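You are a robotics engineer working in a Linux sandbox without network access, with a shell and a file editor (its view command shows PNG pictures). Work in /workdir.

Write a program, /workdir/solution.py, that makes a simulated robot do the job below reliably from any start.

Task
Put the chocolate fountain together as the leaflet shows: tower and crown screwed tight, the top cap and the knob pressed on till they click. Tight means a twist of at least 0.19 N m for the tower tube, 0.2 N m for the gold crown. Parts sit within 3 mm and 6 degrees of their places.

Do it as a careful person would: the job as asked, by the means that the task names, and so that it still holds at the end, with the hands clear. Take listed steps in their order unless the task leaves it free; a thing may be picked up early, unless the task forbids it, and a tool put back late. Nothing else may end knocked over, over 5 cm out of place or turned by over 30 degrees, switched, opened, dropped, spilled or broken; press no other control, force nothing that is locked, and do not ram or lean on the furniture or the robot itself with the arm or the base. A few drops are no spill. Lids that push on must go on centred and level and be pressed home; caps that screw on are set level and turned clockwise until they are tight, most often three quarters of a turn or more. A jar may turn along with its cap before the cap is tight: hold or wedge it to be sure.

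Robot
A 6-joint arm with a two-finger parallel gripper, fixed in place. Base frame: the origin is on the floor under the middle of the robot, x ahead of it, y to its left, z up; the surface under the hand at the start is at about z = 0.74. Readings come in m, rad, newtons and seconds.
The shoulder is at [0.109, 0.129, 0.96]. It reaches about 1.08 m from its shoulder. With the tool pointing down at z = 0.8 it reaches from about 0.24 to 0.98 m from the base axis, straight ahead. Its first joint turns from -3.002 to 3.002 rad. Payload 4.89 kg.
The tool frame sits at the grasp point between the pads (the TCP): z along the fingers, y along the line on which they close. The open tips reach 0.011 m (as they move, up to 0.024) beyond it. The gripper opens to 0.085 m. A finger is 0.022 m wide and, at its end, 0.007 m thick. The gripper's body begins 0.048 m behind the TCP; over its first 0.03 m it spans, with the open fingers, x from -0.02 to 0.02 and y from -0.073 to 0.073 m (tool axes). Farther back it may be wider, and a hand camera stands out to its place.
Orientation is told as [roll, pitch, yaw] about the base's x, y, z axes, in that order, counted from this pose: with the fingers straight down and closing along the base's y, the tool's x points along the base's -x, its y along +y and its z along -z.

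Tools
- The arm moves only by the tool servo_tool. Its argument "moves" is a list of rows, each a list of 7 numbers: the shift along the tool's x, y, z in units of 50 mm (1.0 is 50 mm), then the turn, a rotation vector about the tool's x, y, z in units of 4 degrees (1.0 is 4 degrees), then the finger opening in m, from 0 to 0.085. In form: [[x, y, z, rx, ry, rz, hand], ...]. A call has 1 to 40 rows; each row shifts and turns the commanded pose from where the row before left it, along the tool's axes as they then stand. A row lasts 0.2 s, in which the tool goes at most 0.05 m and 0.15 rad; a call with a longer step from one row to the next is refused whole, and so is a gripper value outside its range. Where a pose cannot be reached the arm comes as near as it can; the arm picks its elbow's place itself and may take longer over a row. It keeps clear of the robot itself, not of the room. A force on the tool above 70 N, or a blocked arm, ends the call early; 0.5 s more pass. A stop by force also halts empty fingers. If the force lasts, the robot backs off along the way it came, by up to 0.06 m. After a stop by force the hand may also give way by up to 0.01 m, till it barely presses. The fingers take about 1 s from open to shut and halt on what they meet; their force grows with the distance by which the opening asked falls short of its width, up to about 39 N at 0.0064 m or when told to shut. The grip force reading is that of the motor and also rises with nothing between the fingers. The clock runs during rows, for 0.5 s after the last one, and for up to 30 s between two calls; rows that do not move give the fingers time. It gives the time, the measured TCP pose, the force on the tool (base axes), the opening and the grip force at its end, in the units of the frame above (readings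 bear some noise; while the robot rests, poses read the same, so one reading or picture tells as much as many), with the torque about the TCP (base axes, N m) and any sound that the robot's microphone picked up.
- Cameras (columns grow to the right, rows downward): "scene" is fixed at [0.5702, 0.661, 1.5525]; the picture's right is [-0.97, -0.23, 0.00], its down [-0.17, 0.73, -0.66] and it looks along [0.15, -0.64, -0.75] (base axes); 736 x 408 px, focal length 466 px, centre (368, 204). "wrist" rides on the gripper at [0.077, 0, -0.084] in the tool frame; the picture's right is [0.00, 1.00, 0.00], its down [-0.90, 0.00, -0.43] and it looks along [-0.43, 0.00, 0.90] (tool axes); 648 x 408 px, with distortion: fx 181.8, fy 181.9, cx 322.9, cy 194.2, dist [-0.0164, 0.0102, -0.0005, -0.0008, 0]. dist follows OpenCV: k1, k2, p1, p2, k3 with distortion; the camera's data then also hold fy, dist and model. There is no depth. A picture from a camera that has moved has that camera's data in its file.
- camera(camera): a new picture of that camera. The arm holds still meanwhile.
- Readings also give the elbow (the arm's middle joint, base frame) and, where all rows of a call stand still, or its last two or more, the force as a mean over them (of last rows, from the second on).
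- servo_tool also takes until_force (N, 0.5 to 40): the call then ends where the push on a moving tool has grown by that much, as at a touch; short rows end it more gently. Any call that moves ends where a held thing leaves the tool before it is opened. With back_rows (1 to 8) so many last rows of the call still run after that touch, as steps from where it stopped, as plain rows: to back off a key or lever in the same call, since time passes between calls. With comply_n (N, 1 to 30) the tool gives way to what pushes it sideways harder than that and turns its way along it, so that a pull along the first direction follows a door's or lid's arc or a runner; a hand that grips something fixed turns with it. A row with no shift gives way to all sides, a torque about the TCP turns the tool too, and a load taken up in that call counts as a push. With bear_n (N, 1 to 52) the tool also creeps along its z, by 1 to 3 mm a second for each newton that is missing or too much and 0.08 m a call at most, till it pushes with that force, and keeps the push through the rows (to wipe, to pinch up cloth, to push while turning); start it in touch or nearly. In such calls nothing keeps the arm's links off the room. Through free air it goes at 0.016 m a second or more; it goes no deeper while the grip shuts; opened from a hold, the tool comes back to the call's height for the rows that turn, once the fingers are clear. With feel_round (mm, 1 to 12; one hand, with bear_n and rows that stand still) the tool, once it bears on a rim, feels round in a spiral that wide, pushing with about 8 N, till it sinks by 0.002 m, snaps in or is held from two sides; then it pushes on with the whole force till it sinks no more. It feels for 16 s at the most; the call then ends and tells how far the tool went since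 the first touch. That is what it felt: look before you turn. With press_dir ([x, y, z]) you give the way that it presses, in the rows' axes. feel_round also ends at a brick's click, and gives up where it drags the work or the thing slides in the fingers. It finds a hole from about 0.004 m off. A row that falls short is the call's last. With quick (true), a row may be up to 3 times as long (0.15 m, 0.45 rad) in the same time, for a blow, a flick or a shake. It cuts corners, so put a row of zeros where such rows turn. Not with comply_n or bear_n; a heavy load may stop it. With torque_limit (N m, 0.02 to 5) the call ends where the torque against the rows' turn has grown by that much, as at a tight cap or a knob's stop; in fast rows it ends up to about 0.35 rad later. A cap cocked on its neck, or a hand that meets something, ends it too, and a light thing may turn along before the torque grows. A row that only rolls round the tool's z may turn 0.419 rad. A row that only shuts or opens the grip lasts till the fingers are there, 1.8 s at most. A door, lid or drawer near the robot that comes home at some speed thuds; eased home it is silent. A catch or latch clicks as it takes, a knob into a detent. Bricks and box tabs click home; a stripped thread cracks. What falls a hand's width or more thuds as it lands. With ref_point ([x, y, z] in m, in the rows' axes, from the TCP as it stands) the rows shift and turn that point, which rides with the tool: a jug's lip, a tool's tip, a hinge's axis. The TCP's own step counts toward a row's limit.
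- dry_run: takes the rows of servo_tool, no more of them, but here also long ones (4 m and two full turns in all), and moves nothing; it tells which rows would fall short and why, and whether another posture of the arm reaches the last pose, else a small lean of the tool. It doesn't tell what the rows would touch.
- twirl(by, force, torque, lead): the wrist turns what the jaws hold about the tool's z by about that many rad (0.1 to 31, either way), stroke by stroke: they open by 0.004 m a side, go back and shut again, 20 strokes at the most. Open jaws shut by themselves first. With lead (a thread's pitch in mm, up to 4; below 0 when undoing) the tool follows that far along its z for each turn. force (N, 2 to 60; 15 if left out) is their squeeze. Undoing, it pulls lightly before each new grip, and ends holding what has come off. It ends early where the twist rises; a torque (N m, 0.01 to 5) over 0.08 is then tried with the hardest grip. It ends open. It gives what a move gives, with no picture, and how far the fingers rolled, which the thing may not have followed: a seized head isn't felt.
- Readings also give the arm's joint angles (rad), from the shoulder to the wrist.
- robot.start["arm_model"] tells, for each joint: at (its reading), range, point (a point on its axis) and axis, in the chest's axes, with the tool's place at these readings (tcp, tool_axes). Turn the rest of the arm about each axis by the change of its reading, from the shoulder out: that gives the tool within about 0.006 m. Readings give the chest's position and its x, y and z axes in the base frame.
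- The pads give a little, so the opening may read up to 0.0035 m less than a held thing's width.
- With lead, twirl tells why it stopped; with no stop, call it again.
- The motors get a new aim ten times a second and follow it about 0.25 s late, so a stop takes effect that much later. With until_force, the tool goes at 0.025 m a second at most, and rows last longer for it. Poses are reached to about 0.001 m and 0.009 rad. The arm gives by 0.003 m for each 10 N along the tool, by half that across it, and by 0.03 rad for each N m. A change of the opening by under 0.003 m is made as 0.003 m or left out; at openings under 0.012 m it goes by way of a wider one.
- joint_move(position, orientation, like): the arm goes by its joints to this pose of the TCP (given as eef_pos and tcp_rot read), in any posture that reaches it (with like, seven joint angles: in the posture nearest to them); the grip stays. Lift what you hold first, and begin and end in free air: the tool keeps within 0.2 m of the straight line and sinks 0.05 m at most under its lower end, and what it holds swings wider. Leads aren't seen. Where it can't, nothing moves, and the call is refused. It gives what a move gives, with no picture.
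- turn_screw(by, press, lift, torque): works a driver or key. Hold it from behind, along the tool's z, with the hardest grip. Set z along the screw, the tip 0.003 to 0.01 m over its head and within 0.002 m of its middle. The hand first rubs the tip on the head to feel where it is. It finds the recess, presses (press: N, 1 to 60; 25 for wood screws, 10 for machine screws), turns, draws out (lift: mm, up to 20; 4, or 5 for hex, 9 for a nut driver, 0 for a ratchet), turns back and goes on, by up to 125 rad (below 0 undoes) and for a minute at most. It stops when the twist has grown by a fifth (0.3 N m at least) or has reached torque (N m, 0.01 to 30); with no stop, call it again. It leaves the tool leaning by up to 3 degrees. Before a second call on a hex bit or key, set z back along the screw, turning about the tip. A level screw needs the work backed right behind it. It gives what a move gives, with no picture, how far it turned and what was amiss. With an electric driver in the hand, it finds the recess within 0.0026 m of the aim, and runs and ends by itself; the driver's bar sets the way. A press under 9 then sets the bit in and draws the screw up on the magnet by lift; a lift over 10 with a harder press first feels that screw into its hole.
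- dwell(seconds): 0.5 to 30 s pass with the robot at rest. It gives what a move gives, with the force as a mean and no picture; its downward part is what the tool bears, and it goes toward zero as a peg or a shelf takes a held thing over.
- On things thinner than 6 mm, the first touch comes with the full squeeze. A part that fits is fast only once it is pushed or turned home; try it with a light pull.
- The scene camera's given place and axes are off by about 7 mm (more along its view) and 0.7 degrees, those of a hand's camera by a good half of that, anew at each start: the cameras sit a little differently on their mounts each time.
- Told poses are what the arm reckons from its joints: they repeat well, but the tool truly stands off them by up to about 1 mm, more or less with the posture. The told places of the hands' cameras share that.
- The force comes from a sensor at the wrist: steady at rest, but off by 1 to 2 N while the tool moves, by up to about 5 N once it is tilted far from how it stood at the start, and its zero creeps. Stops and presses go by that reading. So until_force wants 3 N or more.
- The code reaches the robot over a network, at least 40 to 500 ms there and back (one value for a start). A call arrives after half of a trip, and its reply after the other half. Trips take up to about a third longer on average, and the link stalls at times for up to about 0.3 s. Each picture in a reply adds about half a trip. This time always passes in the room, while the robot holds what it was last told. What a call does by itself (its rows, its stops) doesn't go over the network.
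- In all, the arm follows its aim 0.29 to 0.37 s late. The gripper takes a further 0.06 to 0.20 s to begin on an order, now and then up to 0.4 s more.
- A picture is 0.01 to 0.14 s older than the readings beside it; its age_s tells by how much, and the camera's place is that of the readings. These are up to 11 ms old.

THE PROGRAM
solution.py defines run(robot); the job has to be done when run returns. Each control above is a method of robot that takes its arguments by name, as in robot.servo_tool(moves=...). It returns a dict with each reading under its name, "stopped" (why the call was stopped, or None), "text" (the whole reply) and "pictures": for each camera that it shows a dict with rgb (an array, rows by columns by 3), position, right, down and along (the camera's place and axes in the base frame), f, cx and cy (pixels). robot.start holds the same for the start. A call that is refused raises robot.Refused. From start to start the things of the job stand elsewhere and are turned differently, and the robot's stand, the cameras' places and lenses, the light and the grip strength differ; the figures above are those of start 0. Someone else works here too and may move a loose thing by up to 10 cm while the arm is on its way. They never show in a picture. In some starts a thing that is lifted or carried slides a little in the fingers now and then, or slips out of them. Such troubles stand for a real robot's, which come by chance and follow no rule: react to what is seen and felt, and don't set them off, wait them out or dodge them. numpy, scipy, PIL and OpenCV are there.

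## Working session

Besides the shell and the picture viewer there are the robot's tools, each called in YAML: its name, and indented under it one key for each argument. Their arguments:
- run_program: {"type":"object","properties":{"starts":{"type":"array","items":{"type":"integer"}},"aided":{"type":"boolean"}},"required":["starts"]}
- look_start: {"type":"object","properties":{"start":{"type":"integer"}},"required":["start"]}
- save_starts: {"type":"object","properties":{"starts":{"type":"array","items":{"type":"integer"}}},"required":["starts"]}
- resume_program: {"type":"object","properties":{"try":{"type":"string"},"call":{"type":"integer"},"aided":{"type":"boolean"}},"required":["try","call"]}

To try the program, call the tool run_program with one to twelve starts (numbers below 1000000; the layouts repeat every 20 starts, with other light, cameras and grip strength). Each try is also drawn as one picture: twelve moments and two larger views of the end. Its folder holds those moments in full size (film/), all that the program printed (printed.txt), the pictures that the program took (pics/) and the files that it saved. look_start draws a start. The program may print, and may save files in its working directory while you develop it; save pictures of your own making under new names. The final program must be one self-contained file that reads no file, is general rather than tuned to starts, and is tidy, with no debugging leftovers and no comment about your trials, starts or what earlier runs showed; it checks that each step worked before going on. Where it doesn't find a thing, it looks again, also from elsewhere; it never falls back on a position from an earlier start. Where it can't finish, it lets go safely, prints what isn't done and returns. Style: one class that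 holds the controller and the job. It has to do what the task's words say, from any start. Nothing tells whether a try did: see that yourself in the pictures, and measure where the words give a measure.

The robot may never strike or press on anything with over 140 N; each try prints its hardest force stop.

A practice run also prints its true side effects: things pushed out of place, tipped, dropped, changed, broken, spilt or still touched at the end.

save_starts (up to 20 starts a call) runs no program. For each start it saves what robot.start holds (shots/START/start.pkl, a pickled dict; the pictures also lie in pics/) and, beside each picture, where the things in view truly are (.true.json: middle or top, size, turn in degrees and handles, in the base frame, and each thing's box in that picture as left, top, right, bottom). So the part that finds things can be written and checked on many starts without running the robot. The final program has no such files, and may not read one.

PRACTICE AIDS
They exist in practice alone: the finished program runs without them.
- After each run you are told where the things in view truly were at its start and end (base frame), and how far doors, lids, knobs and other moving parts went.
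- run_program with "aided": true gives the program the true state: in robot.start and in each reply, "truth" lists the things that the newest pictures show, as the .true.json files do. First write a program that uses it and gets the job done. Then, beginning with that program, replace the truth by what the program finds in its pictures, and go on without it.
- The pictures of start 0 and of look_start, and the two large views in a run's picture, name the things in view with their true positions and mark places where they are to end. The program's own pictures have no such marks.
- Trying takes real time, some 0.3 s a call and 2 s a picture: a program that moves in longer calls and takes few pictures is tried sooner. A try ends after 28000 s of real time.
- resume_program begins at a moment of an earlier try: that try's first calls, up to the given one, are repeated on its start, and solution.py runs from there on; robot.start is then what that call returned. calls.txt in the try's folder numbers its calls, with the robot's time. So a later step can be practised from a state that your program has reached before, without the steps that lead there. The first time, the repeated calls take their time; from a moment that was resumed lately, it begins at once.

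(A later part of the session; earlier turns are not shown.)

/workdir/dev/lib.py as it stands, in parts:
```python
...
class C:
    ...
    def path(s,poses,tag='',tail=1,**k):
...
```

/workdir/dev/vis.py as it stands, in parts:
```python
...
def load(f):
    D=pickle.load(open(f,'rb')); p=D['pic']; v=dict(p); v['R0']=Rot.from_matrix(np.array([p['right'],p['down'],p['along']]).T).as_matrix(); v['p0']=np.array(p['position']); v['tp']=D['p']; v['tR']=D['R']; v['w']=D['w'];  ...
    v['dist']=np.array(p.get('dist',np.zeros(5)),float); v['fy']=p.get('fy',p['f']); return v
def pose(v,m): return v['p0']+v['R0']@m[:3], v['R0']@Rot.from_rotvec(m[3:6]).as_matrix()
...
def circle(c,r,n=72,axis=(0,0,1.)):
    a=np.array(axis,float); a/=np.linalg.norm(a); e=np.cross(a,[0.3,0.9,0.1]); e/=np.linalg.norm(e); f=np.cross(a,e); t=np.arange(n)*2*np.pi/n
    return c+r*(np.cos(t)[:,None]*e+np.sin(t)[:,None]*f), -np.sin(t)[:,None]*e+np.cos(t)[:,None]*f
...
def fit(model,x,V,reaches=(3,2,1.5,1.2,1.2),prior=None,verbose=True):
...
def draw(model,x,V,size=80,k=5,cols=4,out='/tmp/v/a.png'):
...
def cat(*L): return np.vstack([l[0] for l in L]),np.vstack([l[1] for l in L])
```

View /tmp/v/a.png

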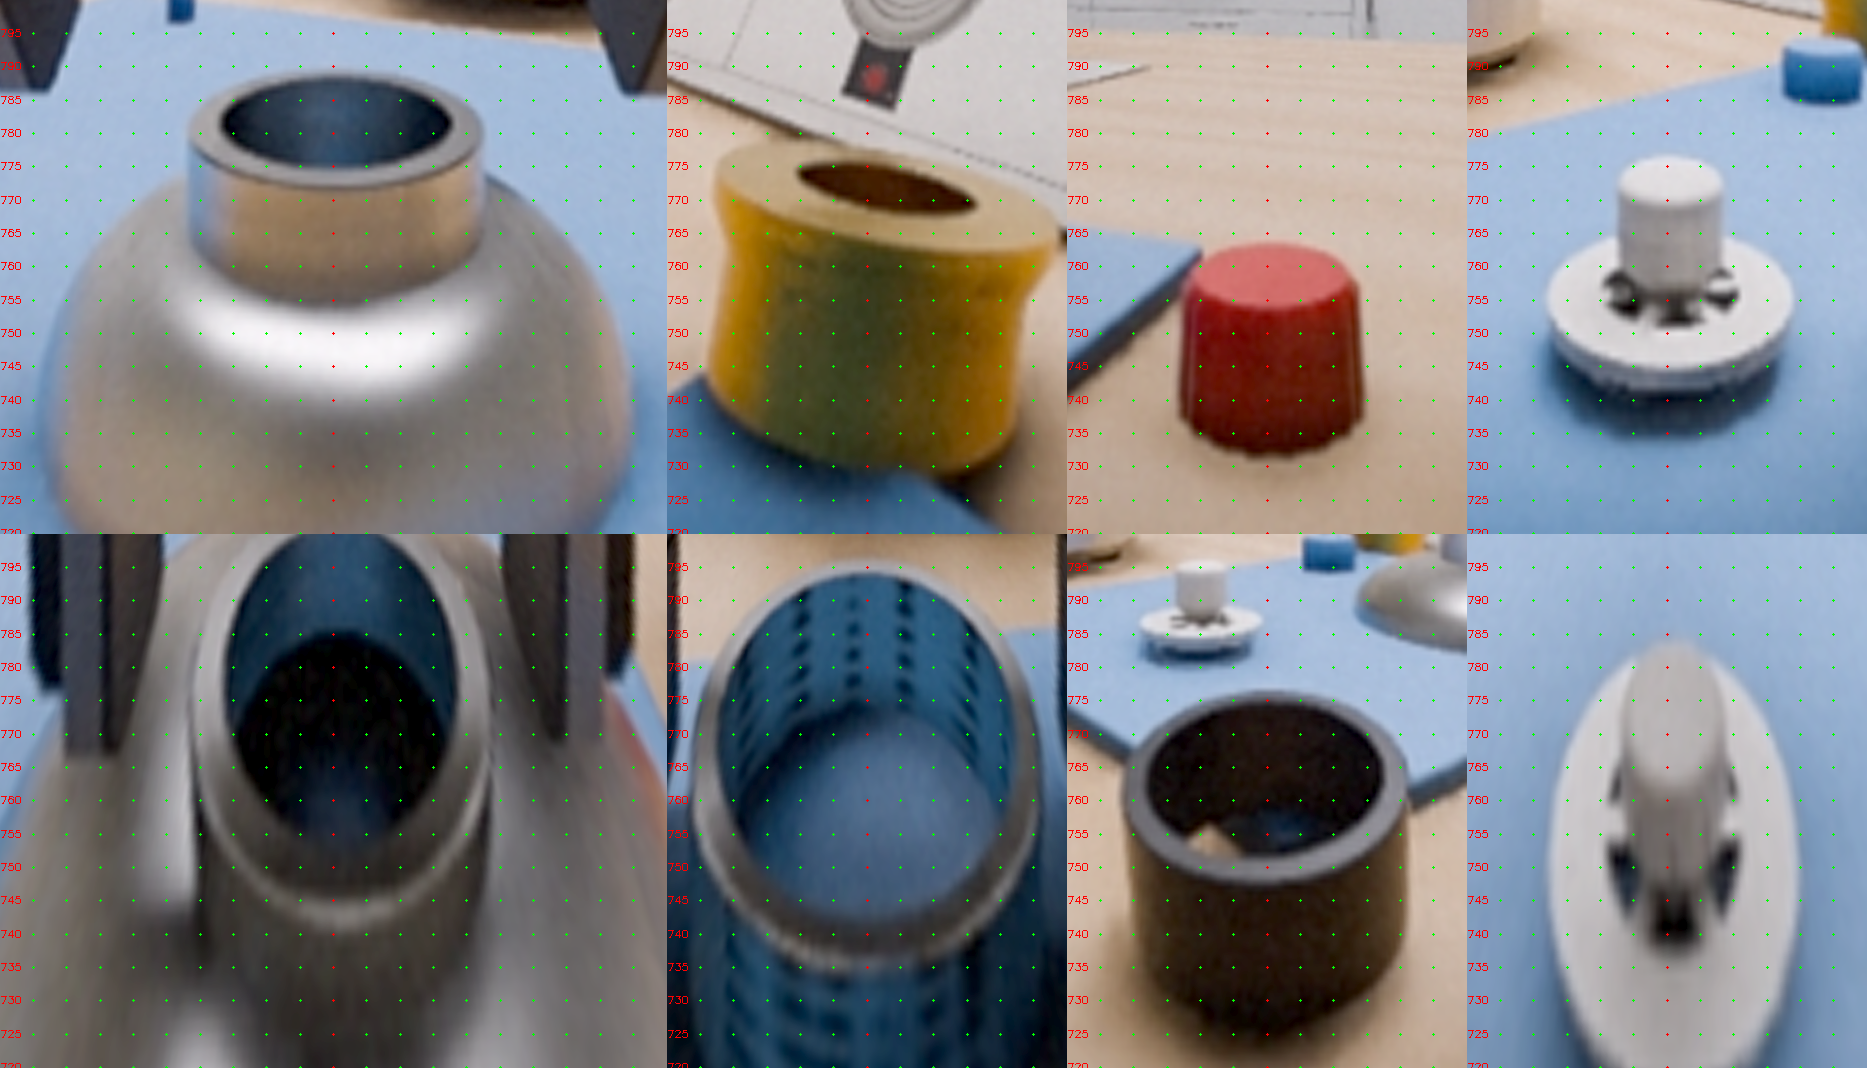

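```bash
cd /workdir; cat > /tmp/c.py <<'E'
import sys; sys.path.insert(0,'dev')
from vis import *
import glob
np.set_printoptions(suppress=True,linewidth=200)
m=np.load('/tmp/m8b.npy'); L=lambda n:load(glob.glob(f'runs/01[23]_start12/{n}.pkl')[0])
def rings(spec):
    # spec: list of (radius index, height index or None, arc) arc: 0 all, 1 near half, -1 far half
    def model(x,v):
        a=np.array([x[3],x[4],1.]); a/=np.linalg.norm(a); out=[]
        for ri,hi,arc in spec:
            c=x[:3]-(a*x[hi] if hi else 0); P,T=circle(c,x[ri],48,a)
            if arc:
                key=(ri,hi,arc)
                if key not in v:
                    d=pose(v,m)[0]-c; d-=a*(d@a); d/=np.linalg.norm(d); v[key]=((P-c)@d/x[ri]*np.sign(arc))>abs(arc)-1
                P,T=P[v[key]],T[v[key]]
            out.append((P,T))
        return *cat(*out),m
    return model
ims=[]
def go(names,spec,x,size=110):
    V=[L(n) for n in names]; md=rings(spec); print(names,end=' ')
    x=fit(md,x,V,(4,3,2,1.5,1,1,1)); ims.append(draw(md,x,V[:2],size,330/size,2,None)); return x
ring=[(5,None,0),(6,None,0),(5,7,1.2),(6,7,-1.7)]
go(['s0','s1'],ring,[0.706,0.121,0.77,0,0,0.0207,0.0176,0.022],90)
go(['sp0','sp1'],ring[:3],[0.6685,-0.431,0.766,-0.15,-0.15,0.0207,0.0176,0.022],90)
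go(['g0','g1'],ring,[0.778,0.088,0.774,0,0,0.025,0.0225,0.026],100)
tier=[(5,None,0),(6,None,0),(5,7,1.2),(8,9,0.9)]
go(['small0','small1'],tier,[0.708,0.221,0.782,0,0,0.022,0.0175,0.014,0.043,0.034],130)
go(['m0','m1'],tier,[0.838,-0.364,0.782,0,0,0.022,0.0175,0.014,0.054,0.034],150)
go(['l0','l1'],tier,[0.854,0.3015,0.779,0,0.087,0.022,0.0175,0.014,0.066,0.034],180)
go(['crown0','crown1'],[(5,None,0),(6,None,0),(7,8,1.2)],[0.918,-0.2445,0.771,0.17,-0.17,0.0255,0.013,0.0225,0.026],100)
go(['knob0','knob1'],[(5,None,0),(6,7,1.1)],[0.864,-0.452,0.759,0,0,0.0125,0.0135,0.019],60)
go(['cap0','cap1'],[(5,None,0),(6,7,0.6),(6,8,1.3)],[0.731,-0.327,0.774,0,0,0.0075,0.018,0.017,0.02],70)
cv2.imwrite('/tmp/v/a.png',np.vstack([np.hstack(ims[i:i+3]) for i in (0,3,6)]))
E
python3 /tmp/c.py
```

```text
['s0', 's1'] med 0.081 n 179 / 259 x [706.2  120.69 770.58   0.06  -1.48  20.64  17.39  21.47]
['sp0', 'sp1'] med 0.125 n 194 / 233 x [ 667.76 -429.93  766.27 -165.44 -132.82   20.69   17.33   21.89]
['g0', 'g1'] med 0.147 n 196 / 258 x [778.09  88.23 775.67  -8.79   8.4   24.9   21.58  25.13]
['small0', 'small1'] med 0.162 n 253 / 286 x [707.93 220.74 782.58  -5.1   -0.78  21.56  17.23  14.62  41.89  34.1 ]
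['m0', 'm1'] med 0.123 n 230 / 286 x [ 837.53 -365.    783.64   -8.11    0.21   21.43   17.03   14.48   53.43   32.74]
['l0', 'l1'] med 0.111 n 202 / 284 x [854.92 300.54 779.57  19.34  80.99  21.95  17.41  13.85  65.68  33.44]
['crown0', 'crown1'] med 0.122 n 218 / 234 x [ 919.69 -242.71  770.99  246.75   -5.08   25.89   13.79   22.29   26.13]
['knob0', 'knob1'] med 0.078 n 137 / 141 x [ 864.1  -452.54  759.29   -0.06    1.59   11.5    13.85   18.8 ]
['cap0', 'cap1'] med 0.148 n 162 / 195 x [ 730.56 -327.99  773.54  -16.52  -10.78    7.81   18.     16.1    19.01]
```

View /tmp/v/a.png

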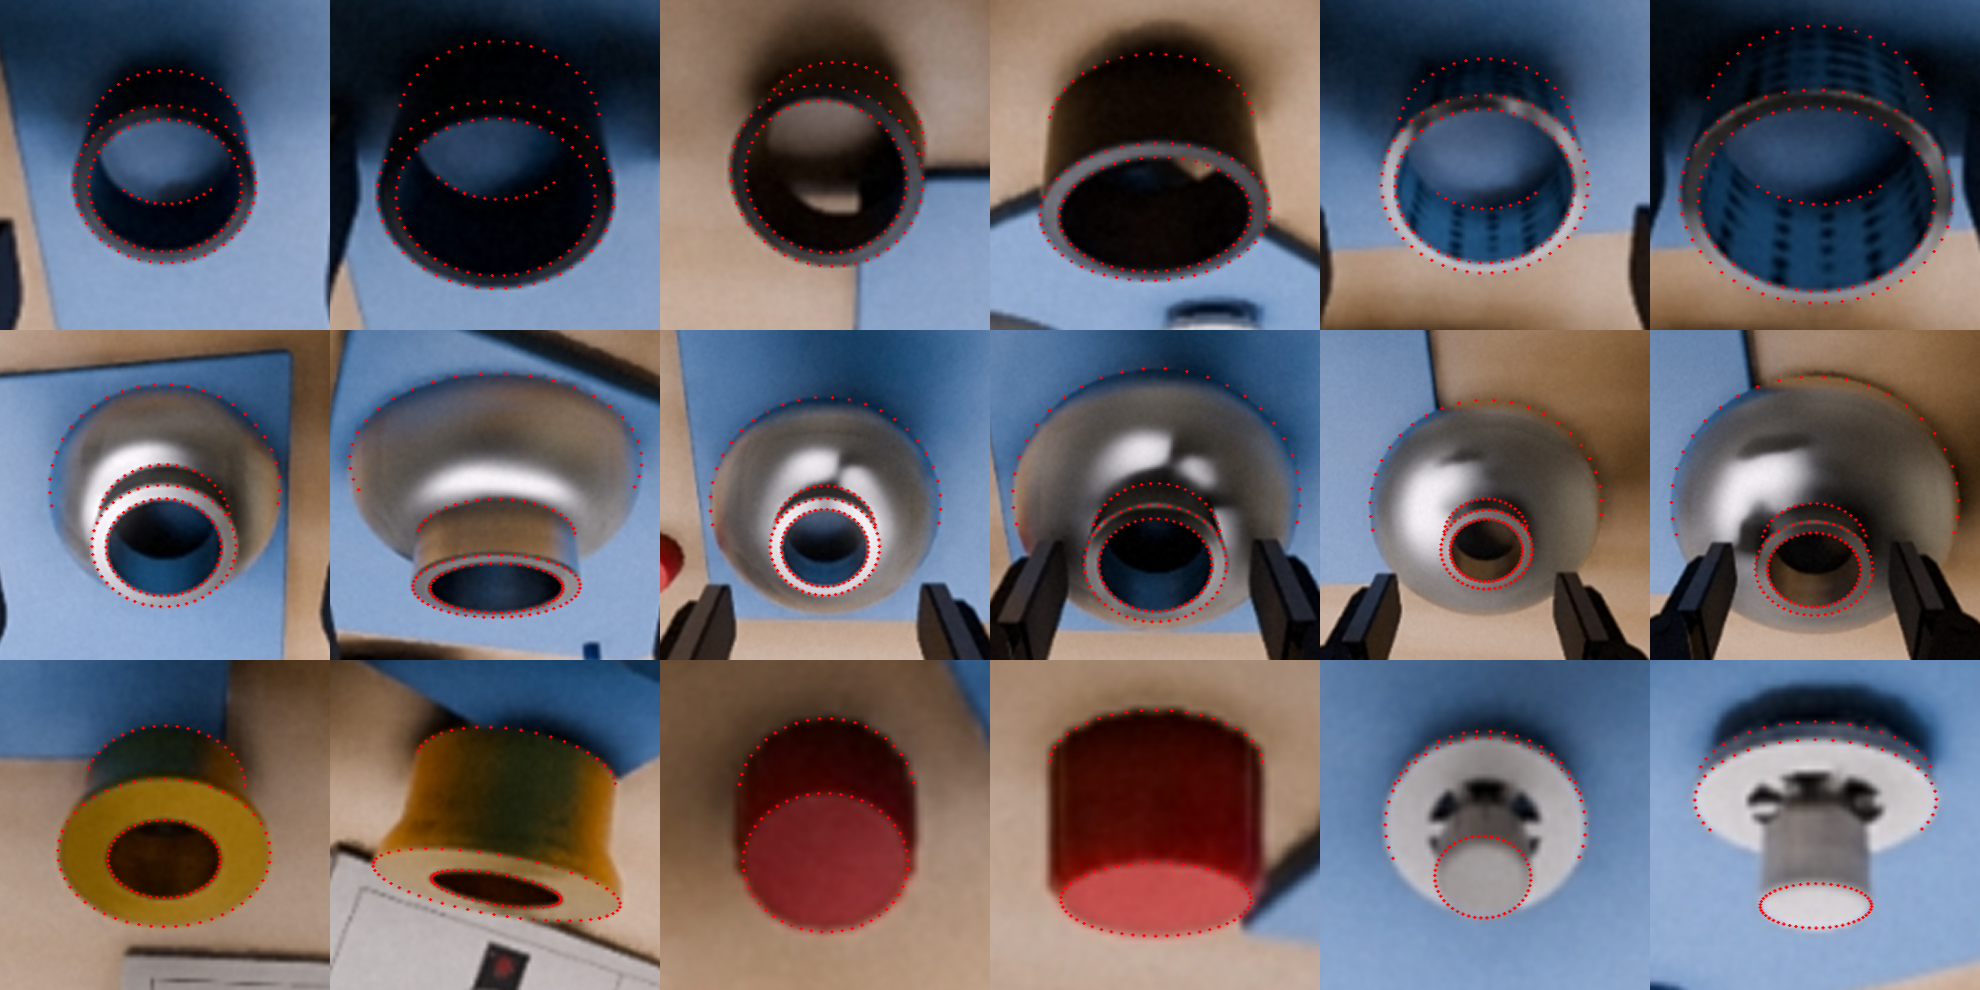

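```bash
cd /workdir; ls; ls dev runs; cat dev/lib.py; cat dev/vis.py; cat dev/mont.py; cat solution.py
```

```text
dev
pics
runs
shots
solution.py
start0
dev:
__pycache__
lib.py
mont.py
vis.py

runs:
002_start1
003_start0
004_start18
005_start10
006_start7
007_start12
008_start12
009_start12
010_start12
011_start12
012_start12
013_start12
import numpy as np, os, pickle, time, cv2
from scipy.spatial.transform import Rotation as Rot
R0=np.diag([-1.,1,-1]); UP=np.array([0,0,1.])
def rot(ax,deg): return Rot.from_euler(ax,deg,degrees=True).as_matrix()
BASE=np.array([0.06,0,0.96]); L1,L2,D4,D5,D6=0.425,0.392,0.134,0.1,0.242
def fk(q):
    e=np.array([np.cos(q[0]),np.sin(q[0]),0]); n=np.array([-e[1],e[0],0])
    d=lambda a:np.sin(a)*e+np.cos(a)*UP
    ph=q[1]+q[2]-q[3]; u=np.cos(ph)*e-np.sin(ph)*UP; w=-d(ph)
    z=np.sin(q[4])*w+np.cos(q[4])*n; x=np.cos(q[5])*-u+np.sin(q[5])*np.cross(z,-u)
    return BASE+L1*d(q[1])+L2*d(q[1]+q[2])+D4*n+D5*u+D6*z, np.array([x,np.cross(z,x),z]).T
def ik(p,R):
    z=R[:,2]; W=p-D6*z-BASE; q1=np.arctan2(W[1],W[0])-np.arcsin(D4/np.hypot(W[0],W[1]))
    e=np.array([np.cos(q1),np.sin(q1),0]); n=np.array([-e[1],e[0],0])
    q5=np.arccos(z@n); ph=np.arctan2(-z@e,-z[2]); u=np.cos(ph)*e-np.sin(ph)*UP
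    V=W-D5*u; a,b=V@e,V[2]; c=(a*a+b*b-L1**2-L2**2)/(2*L1*L2)
    if abs(c)>1: return None
    q3=np.arccos(c); q2=np.arctan2(a,b)-np.arctan2(L2*np.sin(q3),L1+L2*c)
    q6=np.arctan2(R[:,0]@np.cross(z,-u),R[:,0]@-u)
    return np.array([q1,q2,q3,q2+q3-ph,q5,q6])
class C:
    def __init__(s,robot):
        s.r=robot; s.truth=[]; s.up(robot.start); s.g=float(min(0.085,robot.start['gripper_width'])); s.sync(); s.quiet=False
    def sync(s): s.p=s.mp.copy(); s.R=s.mR.copy()
    def up(s,o):
        s.o=o; s.mp=np.array(o['eef_pos']); s.mR=Rot.from_euler('xyz',o['tcp_rot']).as_matrix()@R0
        if 'truth' in o and o['truth']: s.truth=o['truth']
    def show(s,tag=''):
        o=s.o; extra=[l for l in o['text'].split('\n') if l.split(':')[0] not in ('time_s','eef_pos','tcp_rot','contact_force','torque','gripper_width','gripper_force','joint angles','elbow','chest position','chest axes',"joints allow a turn about the tool's z of")]
        print(tag,'t',o['time_s'],'p',o['eef_pos'],'err',np.round((s.mp-s.p)*1e3,1),np.round(Rot.from_matrix(s.mR@s.R.T).as_rotvec()*1e3),'F',o['contact_force'],'T',o['torque'],'w',o['gripper_width'],o['gripper_force'],'|',extra,flush=True)
    def path(s,poses,tag='',tail=1,**k):
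        for i in range(0,len(poses),38):
            rows=[]
            for p,R in poses[i:i+38]:
                rows.append(list(s.R.T@(p-s.p)/0.05)+list(Rot.from_matrix(s.R.T@R).as_rotvec()/np.radians(4))+[s.g]); s.p,s.R=p,R
            rows+=[[0]*6+[s.g]]*tail
            o=s.r.servo_tool(moves=[[float(x) for x in r] for r in rows],**k); s.up(o); s.show(tag)
            if o['stopped'] or 'out of reach' in o['text'] or 'bear_n' in k or 'comply_n' in k: s.sync(); break
        return o
    def go(s,p=None,R=None,g=None,v=0.04,w=0.14,tail=1,**k):
        if g is not None: s.g=g
        if R is None: R=s.R
        if p is None: p=s.p
        p=np.array(p,float); rv=Rot.from_matrix(s.R.T@R).as_rotvec()
        n=int(max(1,np.ceil(np.linalg.norm(p-s.p)/v),np.ceil(np.linalg.norm(rv)/w)))
        return s.path([(s.p+(p-s.p)*i/n,s.R@Rot.from_rotvec(rv*i/n).as_matrix()) for i in range(1,n+1)],'go %s'%np.round(p,4),tail,**k)
    def jgo(s,p,R,g=None):
        if g is not None: s.g=g
        q0=ik(s.p,s.R); q1=ik(np.array(p,float),R)
        n=int(np.ceil(max(np.abs(q1-q0).sum()/0.13,np.abs(q1-q0)[:3].sum()/0.045,1)))
        return s.path([fk(q0+(q1-q0)*i/n) for i in range(1,n+1)],'jgo %s'%np.round(p,4))
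    def fine(s,p,R,n=2):
        s.go(p,R)
        for i in range(n):
            if np.linalg.norm(s.mp-p)<0.0003 and Rot.from_matrix(s.mR.T@R).magnitude()<0.003: break
            s.go(s.p+p-s.mp,R@s.mR.T@s.R)
    def grip(s,g):
        s.g=g; return s.path([(s.p,s.R)],'grip %.3f'%g)
    def call(s,name,**k):
        o=getattr(s.r,name)(**k); s.up(o); s.show(name); s.sync(); return o
    def shot(s,name,cam='wrist'):
        o=s.r.camera(camera=cam); pic=o['pictures'][cam]
        if 'truth' in o and o['truth']: s.truth=o['truth']
        cv2.imwrite(name+'.png',pic['rgb'][:,:,::-1])
        pickle.dump(dict(pic=pic,p=s.mp,R=s.mR,truth=o.get('truth'),w=s.o['gripper_width']),open(name+'.pkl','wb'))
        return pic
    def T(s,name):
        return [t for t in s.truth if t['name']==name]
import numpy as np, pickle, cv2
from scipy.spatial.transform import Rotation as Rot
from scipy.optimize import least_squares
def load(f):
    D=pickle.load(open(f,'rb')); p=D['pic']; v=dict(p); v['R0']=Rot.from_matrix(np.array([p['right'],p['down'],p['along']]).T).as_matrix(); v['p0']=np.array(p['position']); v['tp']=D['p']; v['tR']=D['R']; v['w']=D['w']; v['truth']=D['truth']
    v['dist']=np.array(p.get('dist',np.zeros(5)),float); v['fy']=p.get('fy',p['f']); return v
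def pose(v,m): return v['p0']+v['R0']@m[:3], v['R0']@Rot.from_rotvec(m[3:6]).as_matrix()
def proj(v,P,m=np.zeros(6)):
    p,R=pose(v,m); Q=(P-p)@R; x=Q[...,0]/Q[...,2]; y=Q[...,1]/Q[...,2]; k1,k2,p1,p2,k3=v['dist']; r=x*x+y*y; a=1+r*(k1+r*(k2+r*k3))
    return np.stack([v['f']*(x*a+2*p1*x*y+p2*(r+2*x*x))+v['cx'],v['fy']*(y*a+p1*(r+2*y*y)+2*p2*x*y)+v['cy']],-1)
def rays(v,uv,m=np.zeros(6)):
    K=np.array([[v['f'],0,v['cx']],[0,v['fy'],v['cy']],[0,0,1]])
    n=cv2.undistortPointsIter(np.asarray(uv,float).reshape(-1,1,2),K,v['dist'],None,None,(3,30,1e-9)).reshape(-1,2); p,R=pose(v,m)
    d=np.c_[n,np.ones(len(n))]@R.T; return p,d/np.linalg.norm(d,axis=1)[:,None]
def warp(v,P,m=np.zeros(6),interp=cv2.INTER_CUBIC):
    uv=proj(v,P,m).astype('f4'); return cv2.remap(np.ascontiguousarray(v['rgb'][:,:,::-1]),uv[...,0],uv[...,1],interp)
def ba(V,verbose=True):
    sift=cv2.SIFT_create(contrastThreshold=0.015); F=[]
    for v in V:
        g=cv2.resize(cv2.cvtColor(v['rgb'],cv2.COLOR_RGB2GRAY),None,fx=1,fy=1); k,d=sift.detectAndCompute(g,None); F.append((np.array([a.pt for a in k])-0.25,d))
    pairs=[]
    for i in range(len(V)):
        for j in range(i):
            M=[a for a,b in cv2.BFMatcher().knnMatch(F[i][1],F[j][1],k=2) if a.distance<0.7*b.distance]
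            if len(M)<5: continue
            a=F[i][0][[x.queryIdx for x in M]]; b=F[j][0][[x.trainIdx for x in M]]
            ok=np.linalg.norm(a-b,axis=1)>3
            if ok.sum()>3 and np.linalg.norm(V[i]['p0']-V[j]['p0'])>0.02: pairs.append((i,j,a[ok],b[ok]))
    def res(m):
        out=[]
        for i,j,a,b in pairs:
            p,d=rays(V[i],a,m); q,e=rays(V[j],b,m); t=(q-p)/np.linalg.norm(q-p)
            n1=np.cross(t,d); n2=np.cross(t,e); out.append((n1*e).sum(1)/np.sqrt((n1**2).sum(1)+(n2**2).sum(1))*182)
        return np.concatenate(out)
    m=np.zeros(6)
    for s in (2,0.7,0.3): r=least_squares(res,m,loss='cauchy',f_scale=s,x_scale=0.003); m=r.x
    e=res(m)
    if verbose: print('n',len(e),'inl',(abs(e)<0.5).sum(),'med',np.median(abs(e)),'mount',np.round(m*1e3,2),'sd',np.round(np.sqrt(np.diag(np.linalg.inv(r.jac.T@r.jac)))*0.3e3,2))
    return m
def smooth(v):
    if 'sm' not in v: v['sm']=cv2.GaussianBlur(v['rgb'].astype('f4'),(0,0),0.6)
    return v['sm']
def circle(c,r,n=72,axis=(0,0,1.)):
    a=np.array(axis,float); a/=np.linalg.norm(a); e=np.cross(a,[0.3,0.9,0.1]); e/=np.linalg.norm(e); f=np.cross(a,e); t=np.arange(n)*2*np.pi/n
    return c+r*(np.cos(t)[:,None]*e+np.sin(t)[:,None]*f), -np.sin(t)[:,None]*e+np.cos(t)[:,None]*f
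def edges(v,uv,nr,reach):
    s=np.arange(-reach-0.5,reach+0.51,0.25); tg=np.c_[-nr[:,1],nr[:,0]]; pr=0
    for k in (-1,0,1):
        Q=(uv[:,None]+s[None,:,None]*nr[:,None]+k*tg[:,None]).astype('f4'); pr=pr+cv2.remap(smooth(v),Q[...,0],Q[...,1],cv2.INTER_CUBIC,borderMode=cv2.BORDER_REPLICATE)/3
    g=np.linalg.norm(pr[:,4:]-pr[:,:-4],axis=2); s=s[2:-2]
    pk=(g[:,1:-1]>=g[:,:-2])&(g[:,1:-1]>=g[:,2:]); sc=np.where(pk,np.sqrt(g[:,1:-1])*np.exp(-0.5*(s[1:-1]/reach)**2*2),0); i=sc.argmax(1)+1; r=np.arange(len(g))
    a,b,c=g[r,i-1],g[r,i],g[r,i+1]; d=s[i]+0.125*(a-c)/np.minimum(a-2*b+c,-1e-6)
    ok=(sc.max(1)>0)&(uv[:,0]>3)&(uv[:,1]>3)&(uv[:,0]<v['rgb'].shape[1]-4)&(uv[:,1]<v['rgb'].shape[0]-4)
    return np.where(ok,d,0),np.where(ok,np.clip((b-4)/20,0,1),0)
def fit(model,x,V,reaches=(3,2,1.5,1.2,1.2),prior=None,verbose=True):
    x=np.array(x,float); x0=x.copy()
    for reach in reaches:
        obs=[]
        for v in V:
            P,T,m=model(x,v); uv=proj(v,P,m); t=proj(v,P+1e-4*T,m)-uv; nr=np.c_[t[:,1],-t[:,0]]/np.linalg.norm(t,axis=1)[:,None]
            d,w=edges(v,uv,nr,reach); obs.append((uv+d[:,None]*nr,nr,np.sqrt(w)))
        def res(x):
            o=[]
            for v,(q,nr,w) in zip(V,obs):
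                P,T,m=model(x,v); o.append(((proj(v,P,m)-q)*nr).sum(1)*w)
            if prior is not None: o.append((x-x0)/prior*0.1)
            return np.concatenate(o)
        r=least_squares(res,x,loss='cauchy',f_scale=reach/5,x_scale=0.001); x=r.x
    e=res(x); W=np.concatenate([o[2] for o in obs])
    if verbose: print('med',np.round(np.median(abs(e[:len(W)][W>0.7])),3),'n',(W>0.7).sum(),'/',len(W),'x',np.round(x*1e3,2))
    return x
def draw(model,x,V,size=80,k=5,cols=4,out='/tmp/v/a.png'):
    ims=[]
    for v in V:
        P,T,m=model(x,v); uv=proj(v,P,m); c=np.round((uv.max(0)+uv.min(0))/2)-size/2
        im=cv2.warpAffine(np.ascontiguousarray(v['rgb'][:,:,::-1]),np.array([[k,0,-k*c[0]],[0,k,-k*c[1]]],float),(int(size*k),int(size*k)),flags=cv2.INTER_CUBIC)
        for q in (uv-c)*k: cv2.circle(im,(int(round(q[0]*16)),int(round(q[1]*16))),16,(0,0,255),-1,cv2.LINE_AA,4)
        ims.append(im)
    while len(ims)%cols: ims.append(ims[0]*0)
    im=np.vstack([np.hstack(ims[i:i+cols]) for i in range(0,len(ims),cols)])
    if out: cv2.imwrite(out,im)
    return im
def cat(*L): return np.vstack([l[0] for l in L]),np.vstack([l[1] for l in L])
import cv2,numpy as np,sys,glob
d=sorted(glob.glob('/workdir/runs/*'))[-1] if sys.argv[1]=='-' else glob.glob('/workdir/runs/'+sys.argv[1]+'*')[0]
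n=sys.argv[2:]
ims=[cv2.resize(cv2.rotate(cv2.imread(f'{d}/{k}.png')[110:340,224:424],cv2.ROTATE_180),None,fx=1.5,fy=1.5,interpolation=cv2.INTER_CUBIC) for k in n]
for i,k in zip(ims,n): cv2.putText(i,k,(3,14),0,0.5,(0,255,0),1)
c=min(6,len(ims))
while len(ims)%c: ims.append(ims[0]*0)
cv2.imwrite('/tmp/v/a.png',np.vstack([np.hstack(ims[i:i+c]) for i in range(0,len(ims),c)]))
import sys; sys.path.insert(0,'/workdir/dev')
from lib import *
def run(robot):
    c=C(robot); c.g=0.085
    for tag,xy,top,yaws in (('small',(0.708,0.221),0.782,(0,-60)),('crown',(0.916,-0.242),0.778,(0,40)),('knob',(0.864,-0.452),0.759,(-30,20)),('cap',(0.731,-0.327),0.774,(0,50)),('sp',(0.67,-0.428),0.771,(0,50))):
        A=np.r_[xy,0]
        c.go(A+[0,0,1.02],R0)
        c.go(A+[0,0,top+0.03],rot('z',yaws[0])@R0); c.shot(tag+'0')
        c.go(A+[0,0,top+0.018],rot('z',yaws[1])@rot('y',-35)@R0); c.shot(tag+'1')
        c.go(A+[0,0,1.02],R0)
```

```bash
cd /workdir; cat /tmp/tab.py; ls shots/0; cat shots/0/pics/*scene*.true.json 2>/dev/null | head -c 6000
```

```text
import json,pickle,numpy as np
for s in range(20):
    d=pickle.load(open(f'shots/{s}/start.pkl','rb'))
    T={}
    for c in ('scene','wrist'):
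        for t in json.load(open(f'shots/{s}/pics/000_{c}.true.json'))['things']:
            T[(t['name'],tuple(t['centre']))]=t
    b=[t for t in T.values() if t['name']=='fountain base'][0]
    a=np.radians(b['yaw']+90); R=np.array([[np.cos(a),np.sin(a)],[-np.sin(a),np.cos(a)]])
    print('== start',s,'eef',d['eef_pos'],d['tcp_rot'],'base',b['centre'],b['yaw'],b['size'],'cam',d['scene']['position'] if 'scene' in d else d['pictures']['scene']['position'])
    for t in sorted(T.values(),key=lambda t:t['name']):
        if t is b: continue
        r=R@(np.array(t['centre'][:2])-b['centre'][:2])
        print('  %-22s rel %6.3f %6.3f  r=%.2f z %.3f-%.3f tilt %3d yaw %4d %s'%(t['name'],*r,np.hypot(*t['centre'][:2]),*t['foot_top_z'],t['tilt'],(t['yaw']-b['yaw']+180)%360-180,t['size'] if s<3 else ''))
pics
start.pkl
{"time_s": 0.0, "things": [{"name": "fountain base", "centre": [0.774, -0.048, 0.789], "size": [0.185, 0.245, 0.098], "yaw": -90.0, "tilt": 0, "foot_top_z": [0.74, 0.838], "box": [292, 135, 403, 212]}, {"name": "auger", "centre": [0.85, 0.145, 0.837], "size": [0.024, 0.024, 0.178], "yaw": -86.0, "tilt": 0, "foot_top_z": [0.748, 0.926], "box": [276, 194, 298, 256]}, {"name": "pierced guard ring", "centre": [0.778, 0.14, 0.761], "size": [0.049, 0.049, 0.026], "yaw": -86.0, "tilt": 0, "foot_top_z": [0.748, 0.774], "box": [312, 239, 337, 266]}, {"name": "large fountain tier", "centre": [0.851, 0.307, 0.764], "size": [0.128, 0.128, 0.034], "yaw": -27.0, "tilt": 6, "foot_top_z": [0.74, 0.788], "box": [230, 287, 299, 353]}, {"name": "black spacer", "centre": [0.704, 0.126, 0.759], "size": [0.041, 0.041, 0.022], "yaw": -111.0, "tilt": 0, "foot_top_z": [0.748, 0.77], "box": [351, 242, 371, 265]}, {"name": "middle fountain tier", "centre": [0.853, -0.378, 0.764], "size": [0.104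, 0.104, 0.034], "yaw": 61.0, "tilt": 7, "foot_top_z": [0.737, 0.79], "box": [331, 91, 369, 115]}, {"name": "black spacer", "centre": [0.689, -0.178, 0.757], "size": [0.041, 0.041, 0.022], "yaw": 92.0, "tilt": 18, "foot_top_z": [0.738, 0.776], "box": [385, 148, 403, 167]}, {"name": "small fountain tier", "centre": [0.711, 0.251, 0.765], "size": [0.081, 0.081, 0.034], "yaw": -86.0, "tilt": 0, "foot_top_z": [0.748, 0.782], "box": [321, 288, 364, 328]}, {"name": "tower tube", "centre": [0.902, -0.195, 0.765], "size": [0.04, 0.04, 0.172], "yaw": 56.0, "tilt": 96, "foot_top_z": [0.736, 0.793], "box": [285, 116, 343, 162]}, {"name": "gold crown", "centre": [0.778, -0.214, 0.761], "size": [0.05, 0.05, 0.026], "yaw": -90.0, "tilt": 0, "foot_top_z": [0.748, 0.774], "box": [353, 132, 373, 148]}, {"name": "white top cap", "centre": [0.743, -0.334, 0.761], "size": [0.036, 0.036, 0.026], "yaw": -4.0, "tilt": 0, "foot_top_z": [0.748, 0.774], "box": [379, 110, 392, 122]}, {"name": "red knob", "centre": [0.716, -0.403, 0.749], "size": [0.027, 0.027, 0.019], "yaw": -166.0, "tilt": 0, "foot_top_z": [0.74, 0.759], "box": [394, 100, 404, 111]}, {"name": "blue peg board", "centre": [0.79, -0.276, 0.752], "size": [0.2, 0.22, 0.024], "yaw": -90.0, "tilt": 0, "foot_top_z": [0.74, 0.764], "box": [326, 108, 410, 162]}, {"name": "blue tier board", "centre": [0.785, 0.216, 0.751], "size": [0.22, 0.24, 0.022], "yaw": -86.0, "tilt": 0, "foot_top_z": [0.74, 0.762], "box": [249, 236, 378, 347]}]}
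```

View /workdir/start0/pics/000_scene.png

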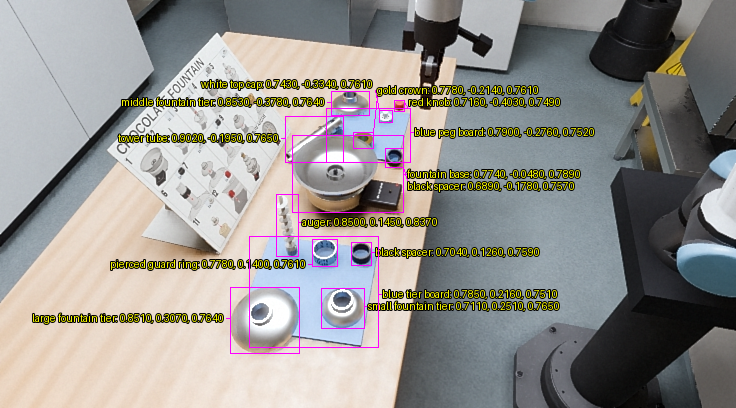

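View /workdir/start0/pics/000_wrist.png

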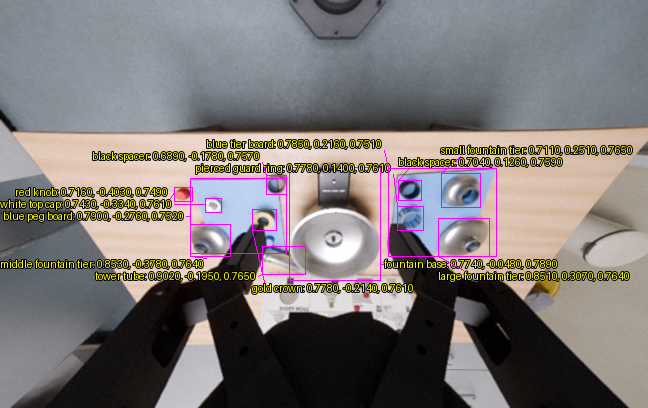

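```bash
cd /workdir; ls runs/012_start12 runs/013_start12 | head -150; python /tmp/tab.py | grep -E "==|tower tube"
```

```text
runs/012_start12:
calls.txt
film
film.png
g0.pkl
g0.png
g1.pkl
g1.png
g2.pkl
g2.png
g3.pkl
g3.png
g4.pkl
g4.png
g5.pkl
g5.png
l0.pkl
l0.png
l1.pkl
l1.png
l2.pkl
l2.png
l3.pkl
l3.png
l4.pkl
l4.png
l5.pkl
l5.png
m0.pkl
m0.png
m1.pkl
m1.png
m2.pkl
m2.png
m3.pkl
m3.png
m4.pkl
m4.png
m5.pkl
m5.png
pics
printed.txt
s0.pkl
s0.png
s1.pkl
s1.png
s2.pkl
s2.png
s3.pkl
s3.png
s4.pkl
s4.png
s5.pkl
s5.png
solution.py

runs/013_start12:
calls.txt
cap0.pkl
cap0.png
cap1.pkl
cap1.png
crown0.pkl
crown0.png
crown1.pkl
crown1.png
film
film.png
knob0.pkl
knob0.png
knob1.pkl
knob1.png
pics
printed.txt
small0.pkl
small0.png
small1.pkl
small1.png
solution.py
sp0.pkl
sp0.png
sp1.pkl
sp1.png
== start 0 eef [0.6138, -0.0684, 1.0468] [0.0, 0.0, 0.0] base [0.774, -0.048, 0.789] -90.0 [0.185, 0.245, 0.098] cam [0.5702 0.661  1.5525]
  tower tube             rel  0.128 -0.147  r=0.92 z 0.736-0.793 tilt  96 yaw  146 [0.04, 0.04, 0.172]
== start 1 eef [-0.0234, -0.587, 1.0603] [0.0, 0.0, 0.0] base [0.37, -0.643, 0.789] -131.0 [0.185, 0.245, 0.098] cam [0.3667 0.4676 1.5816]
  tower tube             rel  0.071 -0.177  r=0.88 z 0.748-0.920 tilt   0 yaw   -4 [0.04, 0.04, 0.172]
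== start 2 eef [0.5594, -0.0335, 1.0963] [0.0, 0.0, -0.002] base [0.75, -0.256, 0.789] -87.0 [0.185, 0.245, 0.098] cam [ 0.4441 -0.7205  1.6022]
  tower tube             rel  0.142 -0.130  r=0.98 z 0.738-0.792 tilt  95 yaw  176 [0.04, 0.04, 0.172]
== start 3 eef [0.4758, 0.013, 1.0091] [0.0, 0.0, 0.0] base [0.722, -0.205, 0.789] -95.0 [0.185, 0.245, 0.098] cam [ 0.4209 -0.6383  1.6285]
  tower tube             rel  0.092 -0.152  r=0.88 z 0.748-0.920 tilt   0 yaw    5 
== start 4 eef [0.0417, -0.5587, 1.0887] [0.0, 0.0, 0.0] base [0.331, -0.678, 0.789] -133.0 [0.185, 0.245, 0.098] cam [-0.7112 -1.0175  1.6577]
  tower tube             rel  0.149 -0.179  r=0.96 z 0.732-0.794 tilt  86 yaw   64 
== start 5 eef [0.0392, -0.5232, 1.0741] [0.0, 0.0, 0.0] base [0.474, -0.615, 0.789] -135.0 [0.185, 0.245, 0.098] cam [0.5602 0.2489 1.4172]
  tower tube             rel  0.081 -0.164  r=0.89 z 0.748-0.920 tilt   0 yaw    0 
== start 6 eef [0.4523, 0.2624, 1.0178] [0.0, -0.002, -0.002] base [0.77, -0.1, 0.789] -90.0 [0.185, 0.245, 0.098] cam [ 0.2789 -0.7473  1.9089]
  tower tube             rel -0.083 -0.169  r=0.74 z 0.744-0.790 tilt  92 yaw  -23 
== start 7 eef [0.054, -0.4365, 1.1091] [0.0, 0.0, 0.0] base [0.403, -0.615, 0.789] -135.0 [0.185, 0.245, 0.098] cam [-0.1634 -0.7118  1.6113]
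  tower tube             rel  0.103 -0.103  r=0.86 z 0.735-0.784 tilt  92 yaw  175 
== start 8 eef [0.4896, -0.1479, 1.0078] [0.0, 0.0, 0.0] base [0.489, -0.509, 0.789] -135.0 [0.185, 0.245, 0.098] cam [-0.091  -0.813   1.5614]
  tower tube             rel  0.190 -0.135  r=0.91 z 0.729-0.789 tilt  92 yaw   82 
== start 9 eef [0.1968, -0.4847, 1.0653] [0.0, 0.0, 0.0] base [0.448, -0.511, 0.789] -134.0 [0.185, 0.245, 0.098] cam [0.8468 0.157  1.4431]
  tower tube             rel  0.105 -0.167  r=0.81 z 0.745-0.789 tilt  92 yaw   11 
== start 10 eef [0.5104, -0.0905, 1.0277] [0.0, 0.0, 0.002] base [0.62, 0.343, 0.789] -43.0 [0.185, 0.245, 0.098] cam [-0.0869  0.6522  1.5576]
  tower tube             rel  0.114 -0.172  r=0.88 z 0.748-0.920 tilt   0 yaw   -2 
== start 11 eef [0.4069, -0.2164, 1.0641] [0.0, 0.0, 0.002] base [0.876, -0.253, 0.789] 92.0 [0.185, 0.245, 0.098] cam [ 1.209  -0.8845  1.5591]
  tower tube             rel  0.232 -0.148  r=0.65 z 0.732-0.788 tilt  92 yaw  -90 
== start 12 eef [0.481, -0.0691, 1.0374] [0.0, 0.0, 0.0] base [0.743, -0.085, 0.789] -92.0 [0.185, 0.245, 0.098] cam [0.2824 0.6354 1.4179]
  tower tube             rel  0.115 -0.174  r=0.89 z 0.748-0.920 tilt   0 yaw    1 
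== start 13 eef [-0.1903, -0.7524, 1.0745] [0.0, 0.002, 0.0] base [0.422, -0.693, 0.789] -137.0 [0.185, 0.245, 0.098] cam [0.6187 0.4241 1.7287]
  tower tube             rel  0.067 -0.170  r=0.92 z 0.748-0.920 tilt   0 yaw    2 
== start 14 eef [0.4085, -0.2517, 1.0712] [0.0, 0.0, 0.0] base [0.491, -0.639, 0.789] -132.0 [0.185, 0.245, 0.098] cam [-0.3393 -0.6219  1.4895]
  tower tube             rel -0.138 -0.222  r=0.75 z 0.736-0.793 tilt  96 yaw  -76 
== start 15 eef [0.1006, -0.5081, 1.0925] [0.0, 0.0, 0.0] base [0.46, -0.656, 0.789] -134.0 [0.185, 0.245, 0.098] cam [0.5303 0.1549 1.9245]
  tower tube             rel  0.112 -0.172  r=0.95 z 0.736-0.794 tilt  96 yaw   18 
== start 16 eef [0.4004, -0.3316, 1.073] [0.0, 0.0, 0.0] base [0.742, -0.24, 0.789] -90.0 [0.185, 0.245, 0.098] cam [ 0.3688 -0.7632  1.6277]
  tower tube             rel -0.043 -0.146  r=0.80 z 0.745-0.784 tilt  90 yaw -161 
== start 17 eef [0.2426, -0.5368, 1.1119] [0.0, 0.0, 0.0] base [0.433, -0.57, 0.789] -136.0 [0.185, 0.245, 0.098] cam [ 0.6693 -0.0088  1.5973]
  tower tube             rel  0.128 -0.139  r=0.87 z 0.745-0.784 tilt  90 yaw   54 
== start 18 eef [0.105, -0.5219, 1.0742] [-0.002, 0.0, 0.0] base [0.401, -0.535, 0.789] -134.0 [0.185, 0.245, 0.098] cam [0.4754 0.1004 1.5658]
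  tower tube             rel  0.167 -0.137  r=0.86 z 0.734-0.786 tilt  92 yaw  119 
== start 19 eef [0.6259, -0.1388, 1.0627] [0.0, 0.0, 0.0] base [0.52, -0.646, 0.789] -133.0 [0.185, 0.245, 0.098] cam [-0.1071 -0.5865  1.6312]
  tower tube             rel  0.116 -0.148  r=0.97 z 0.745-0.784 tilt  90 yaw  101 
```

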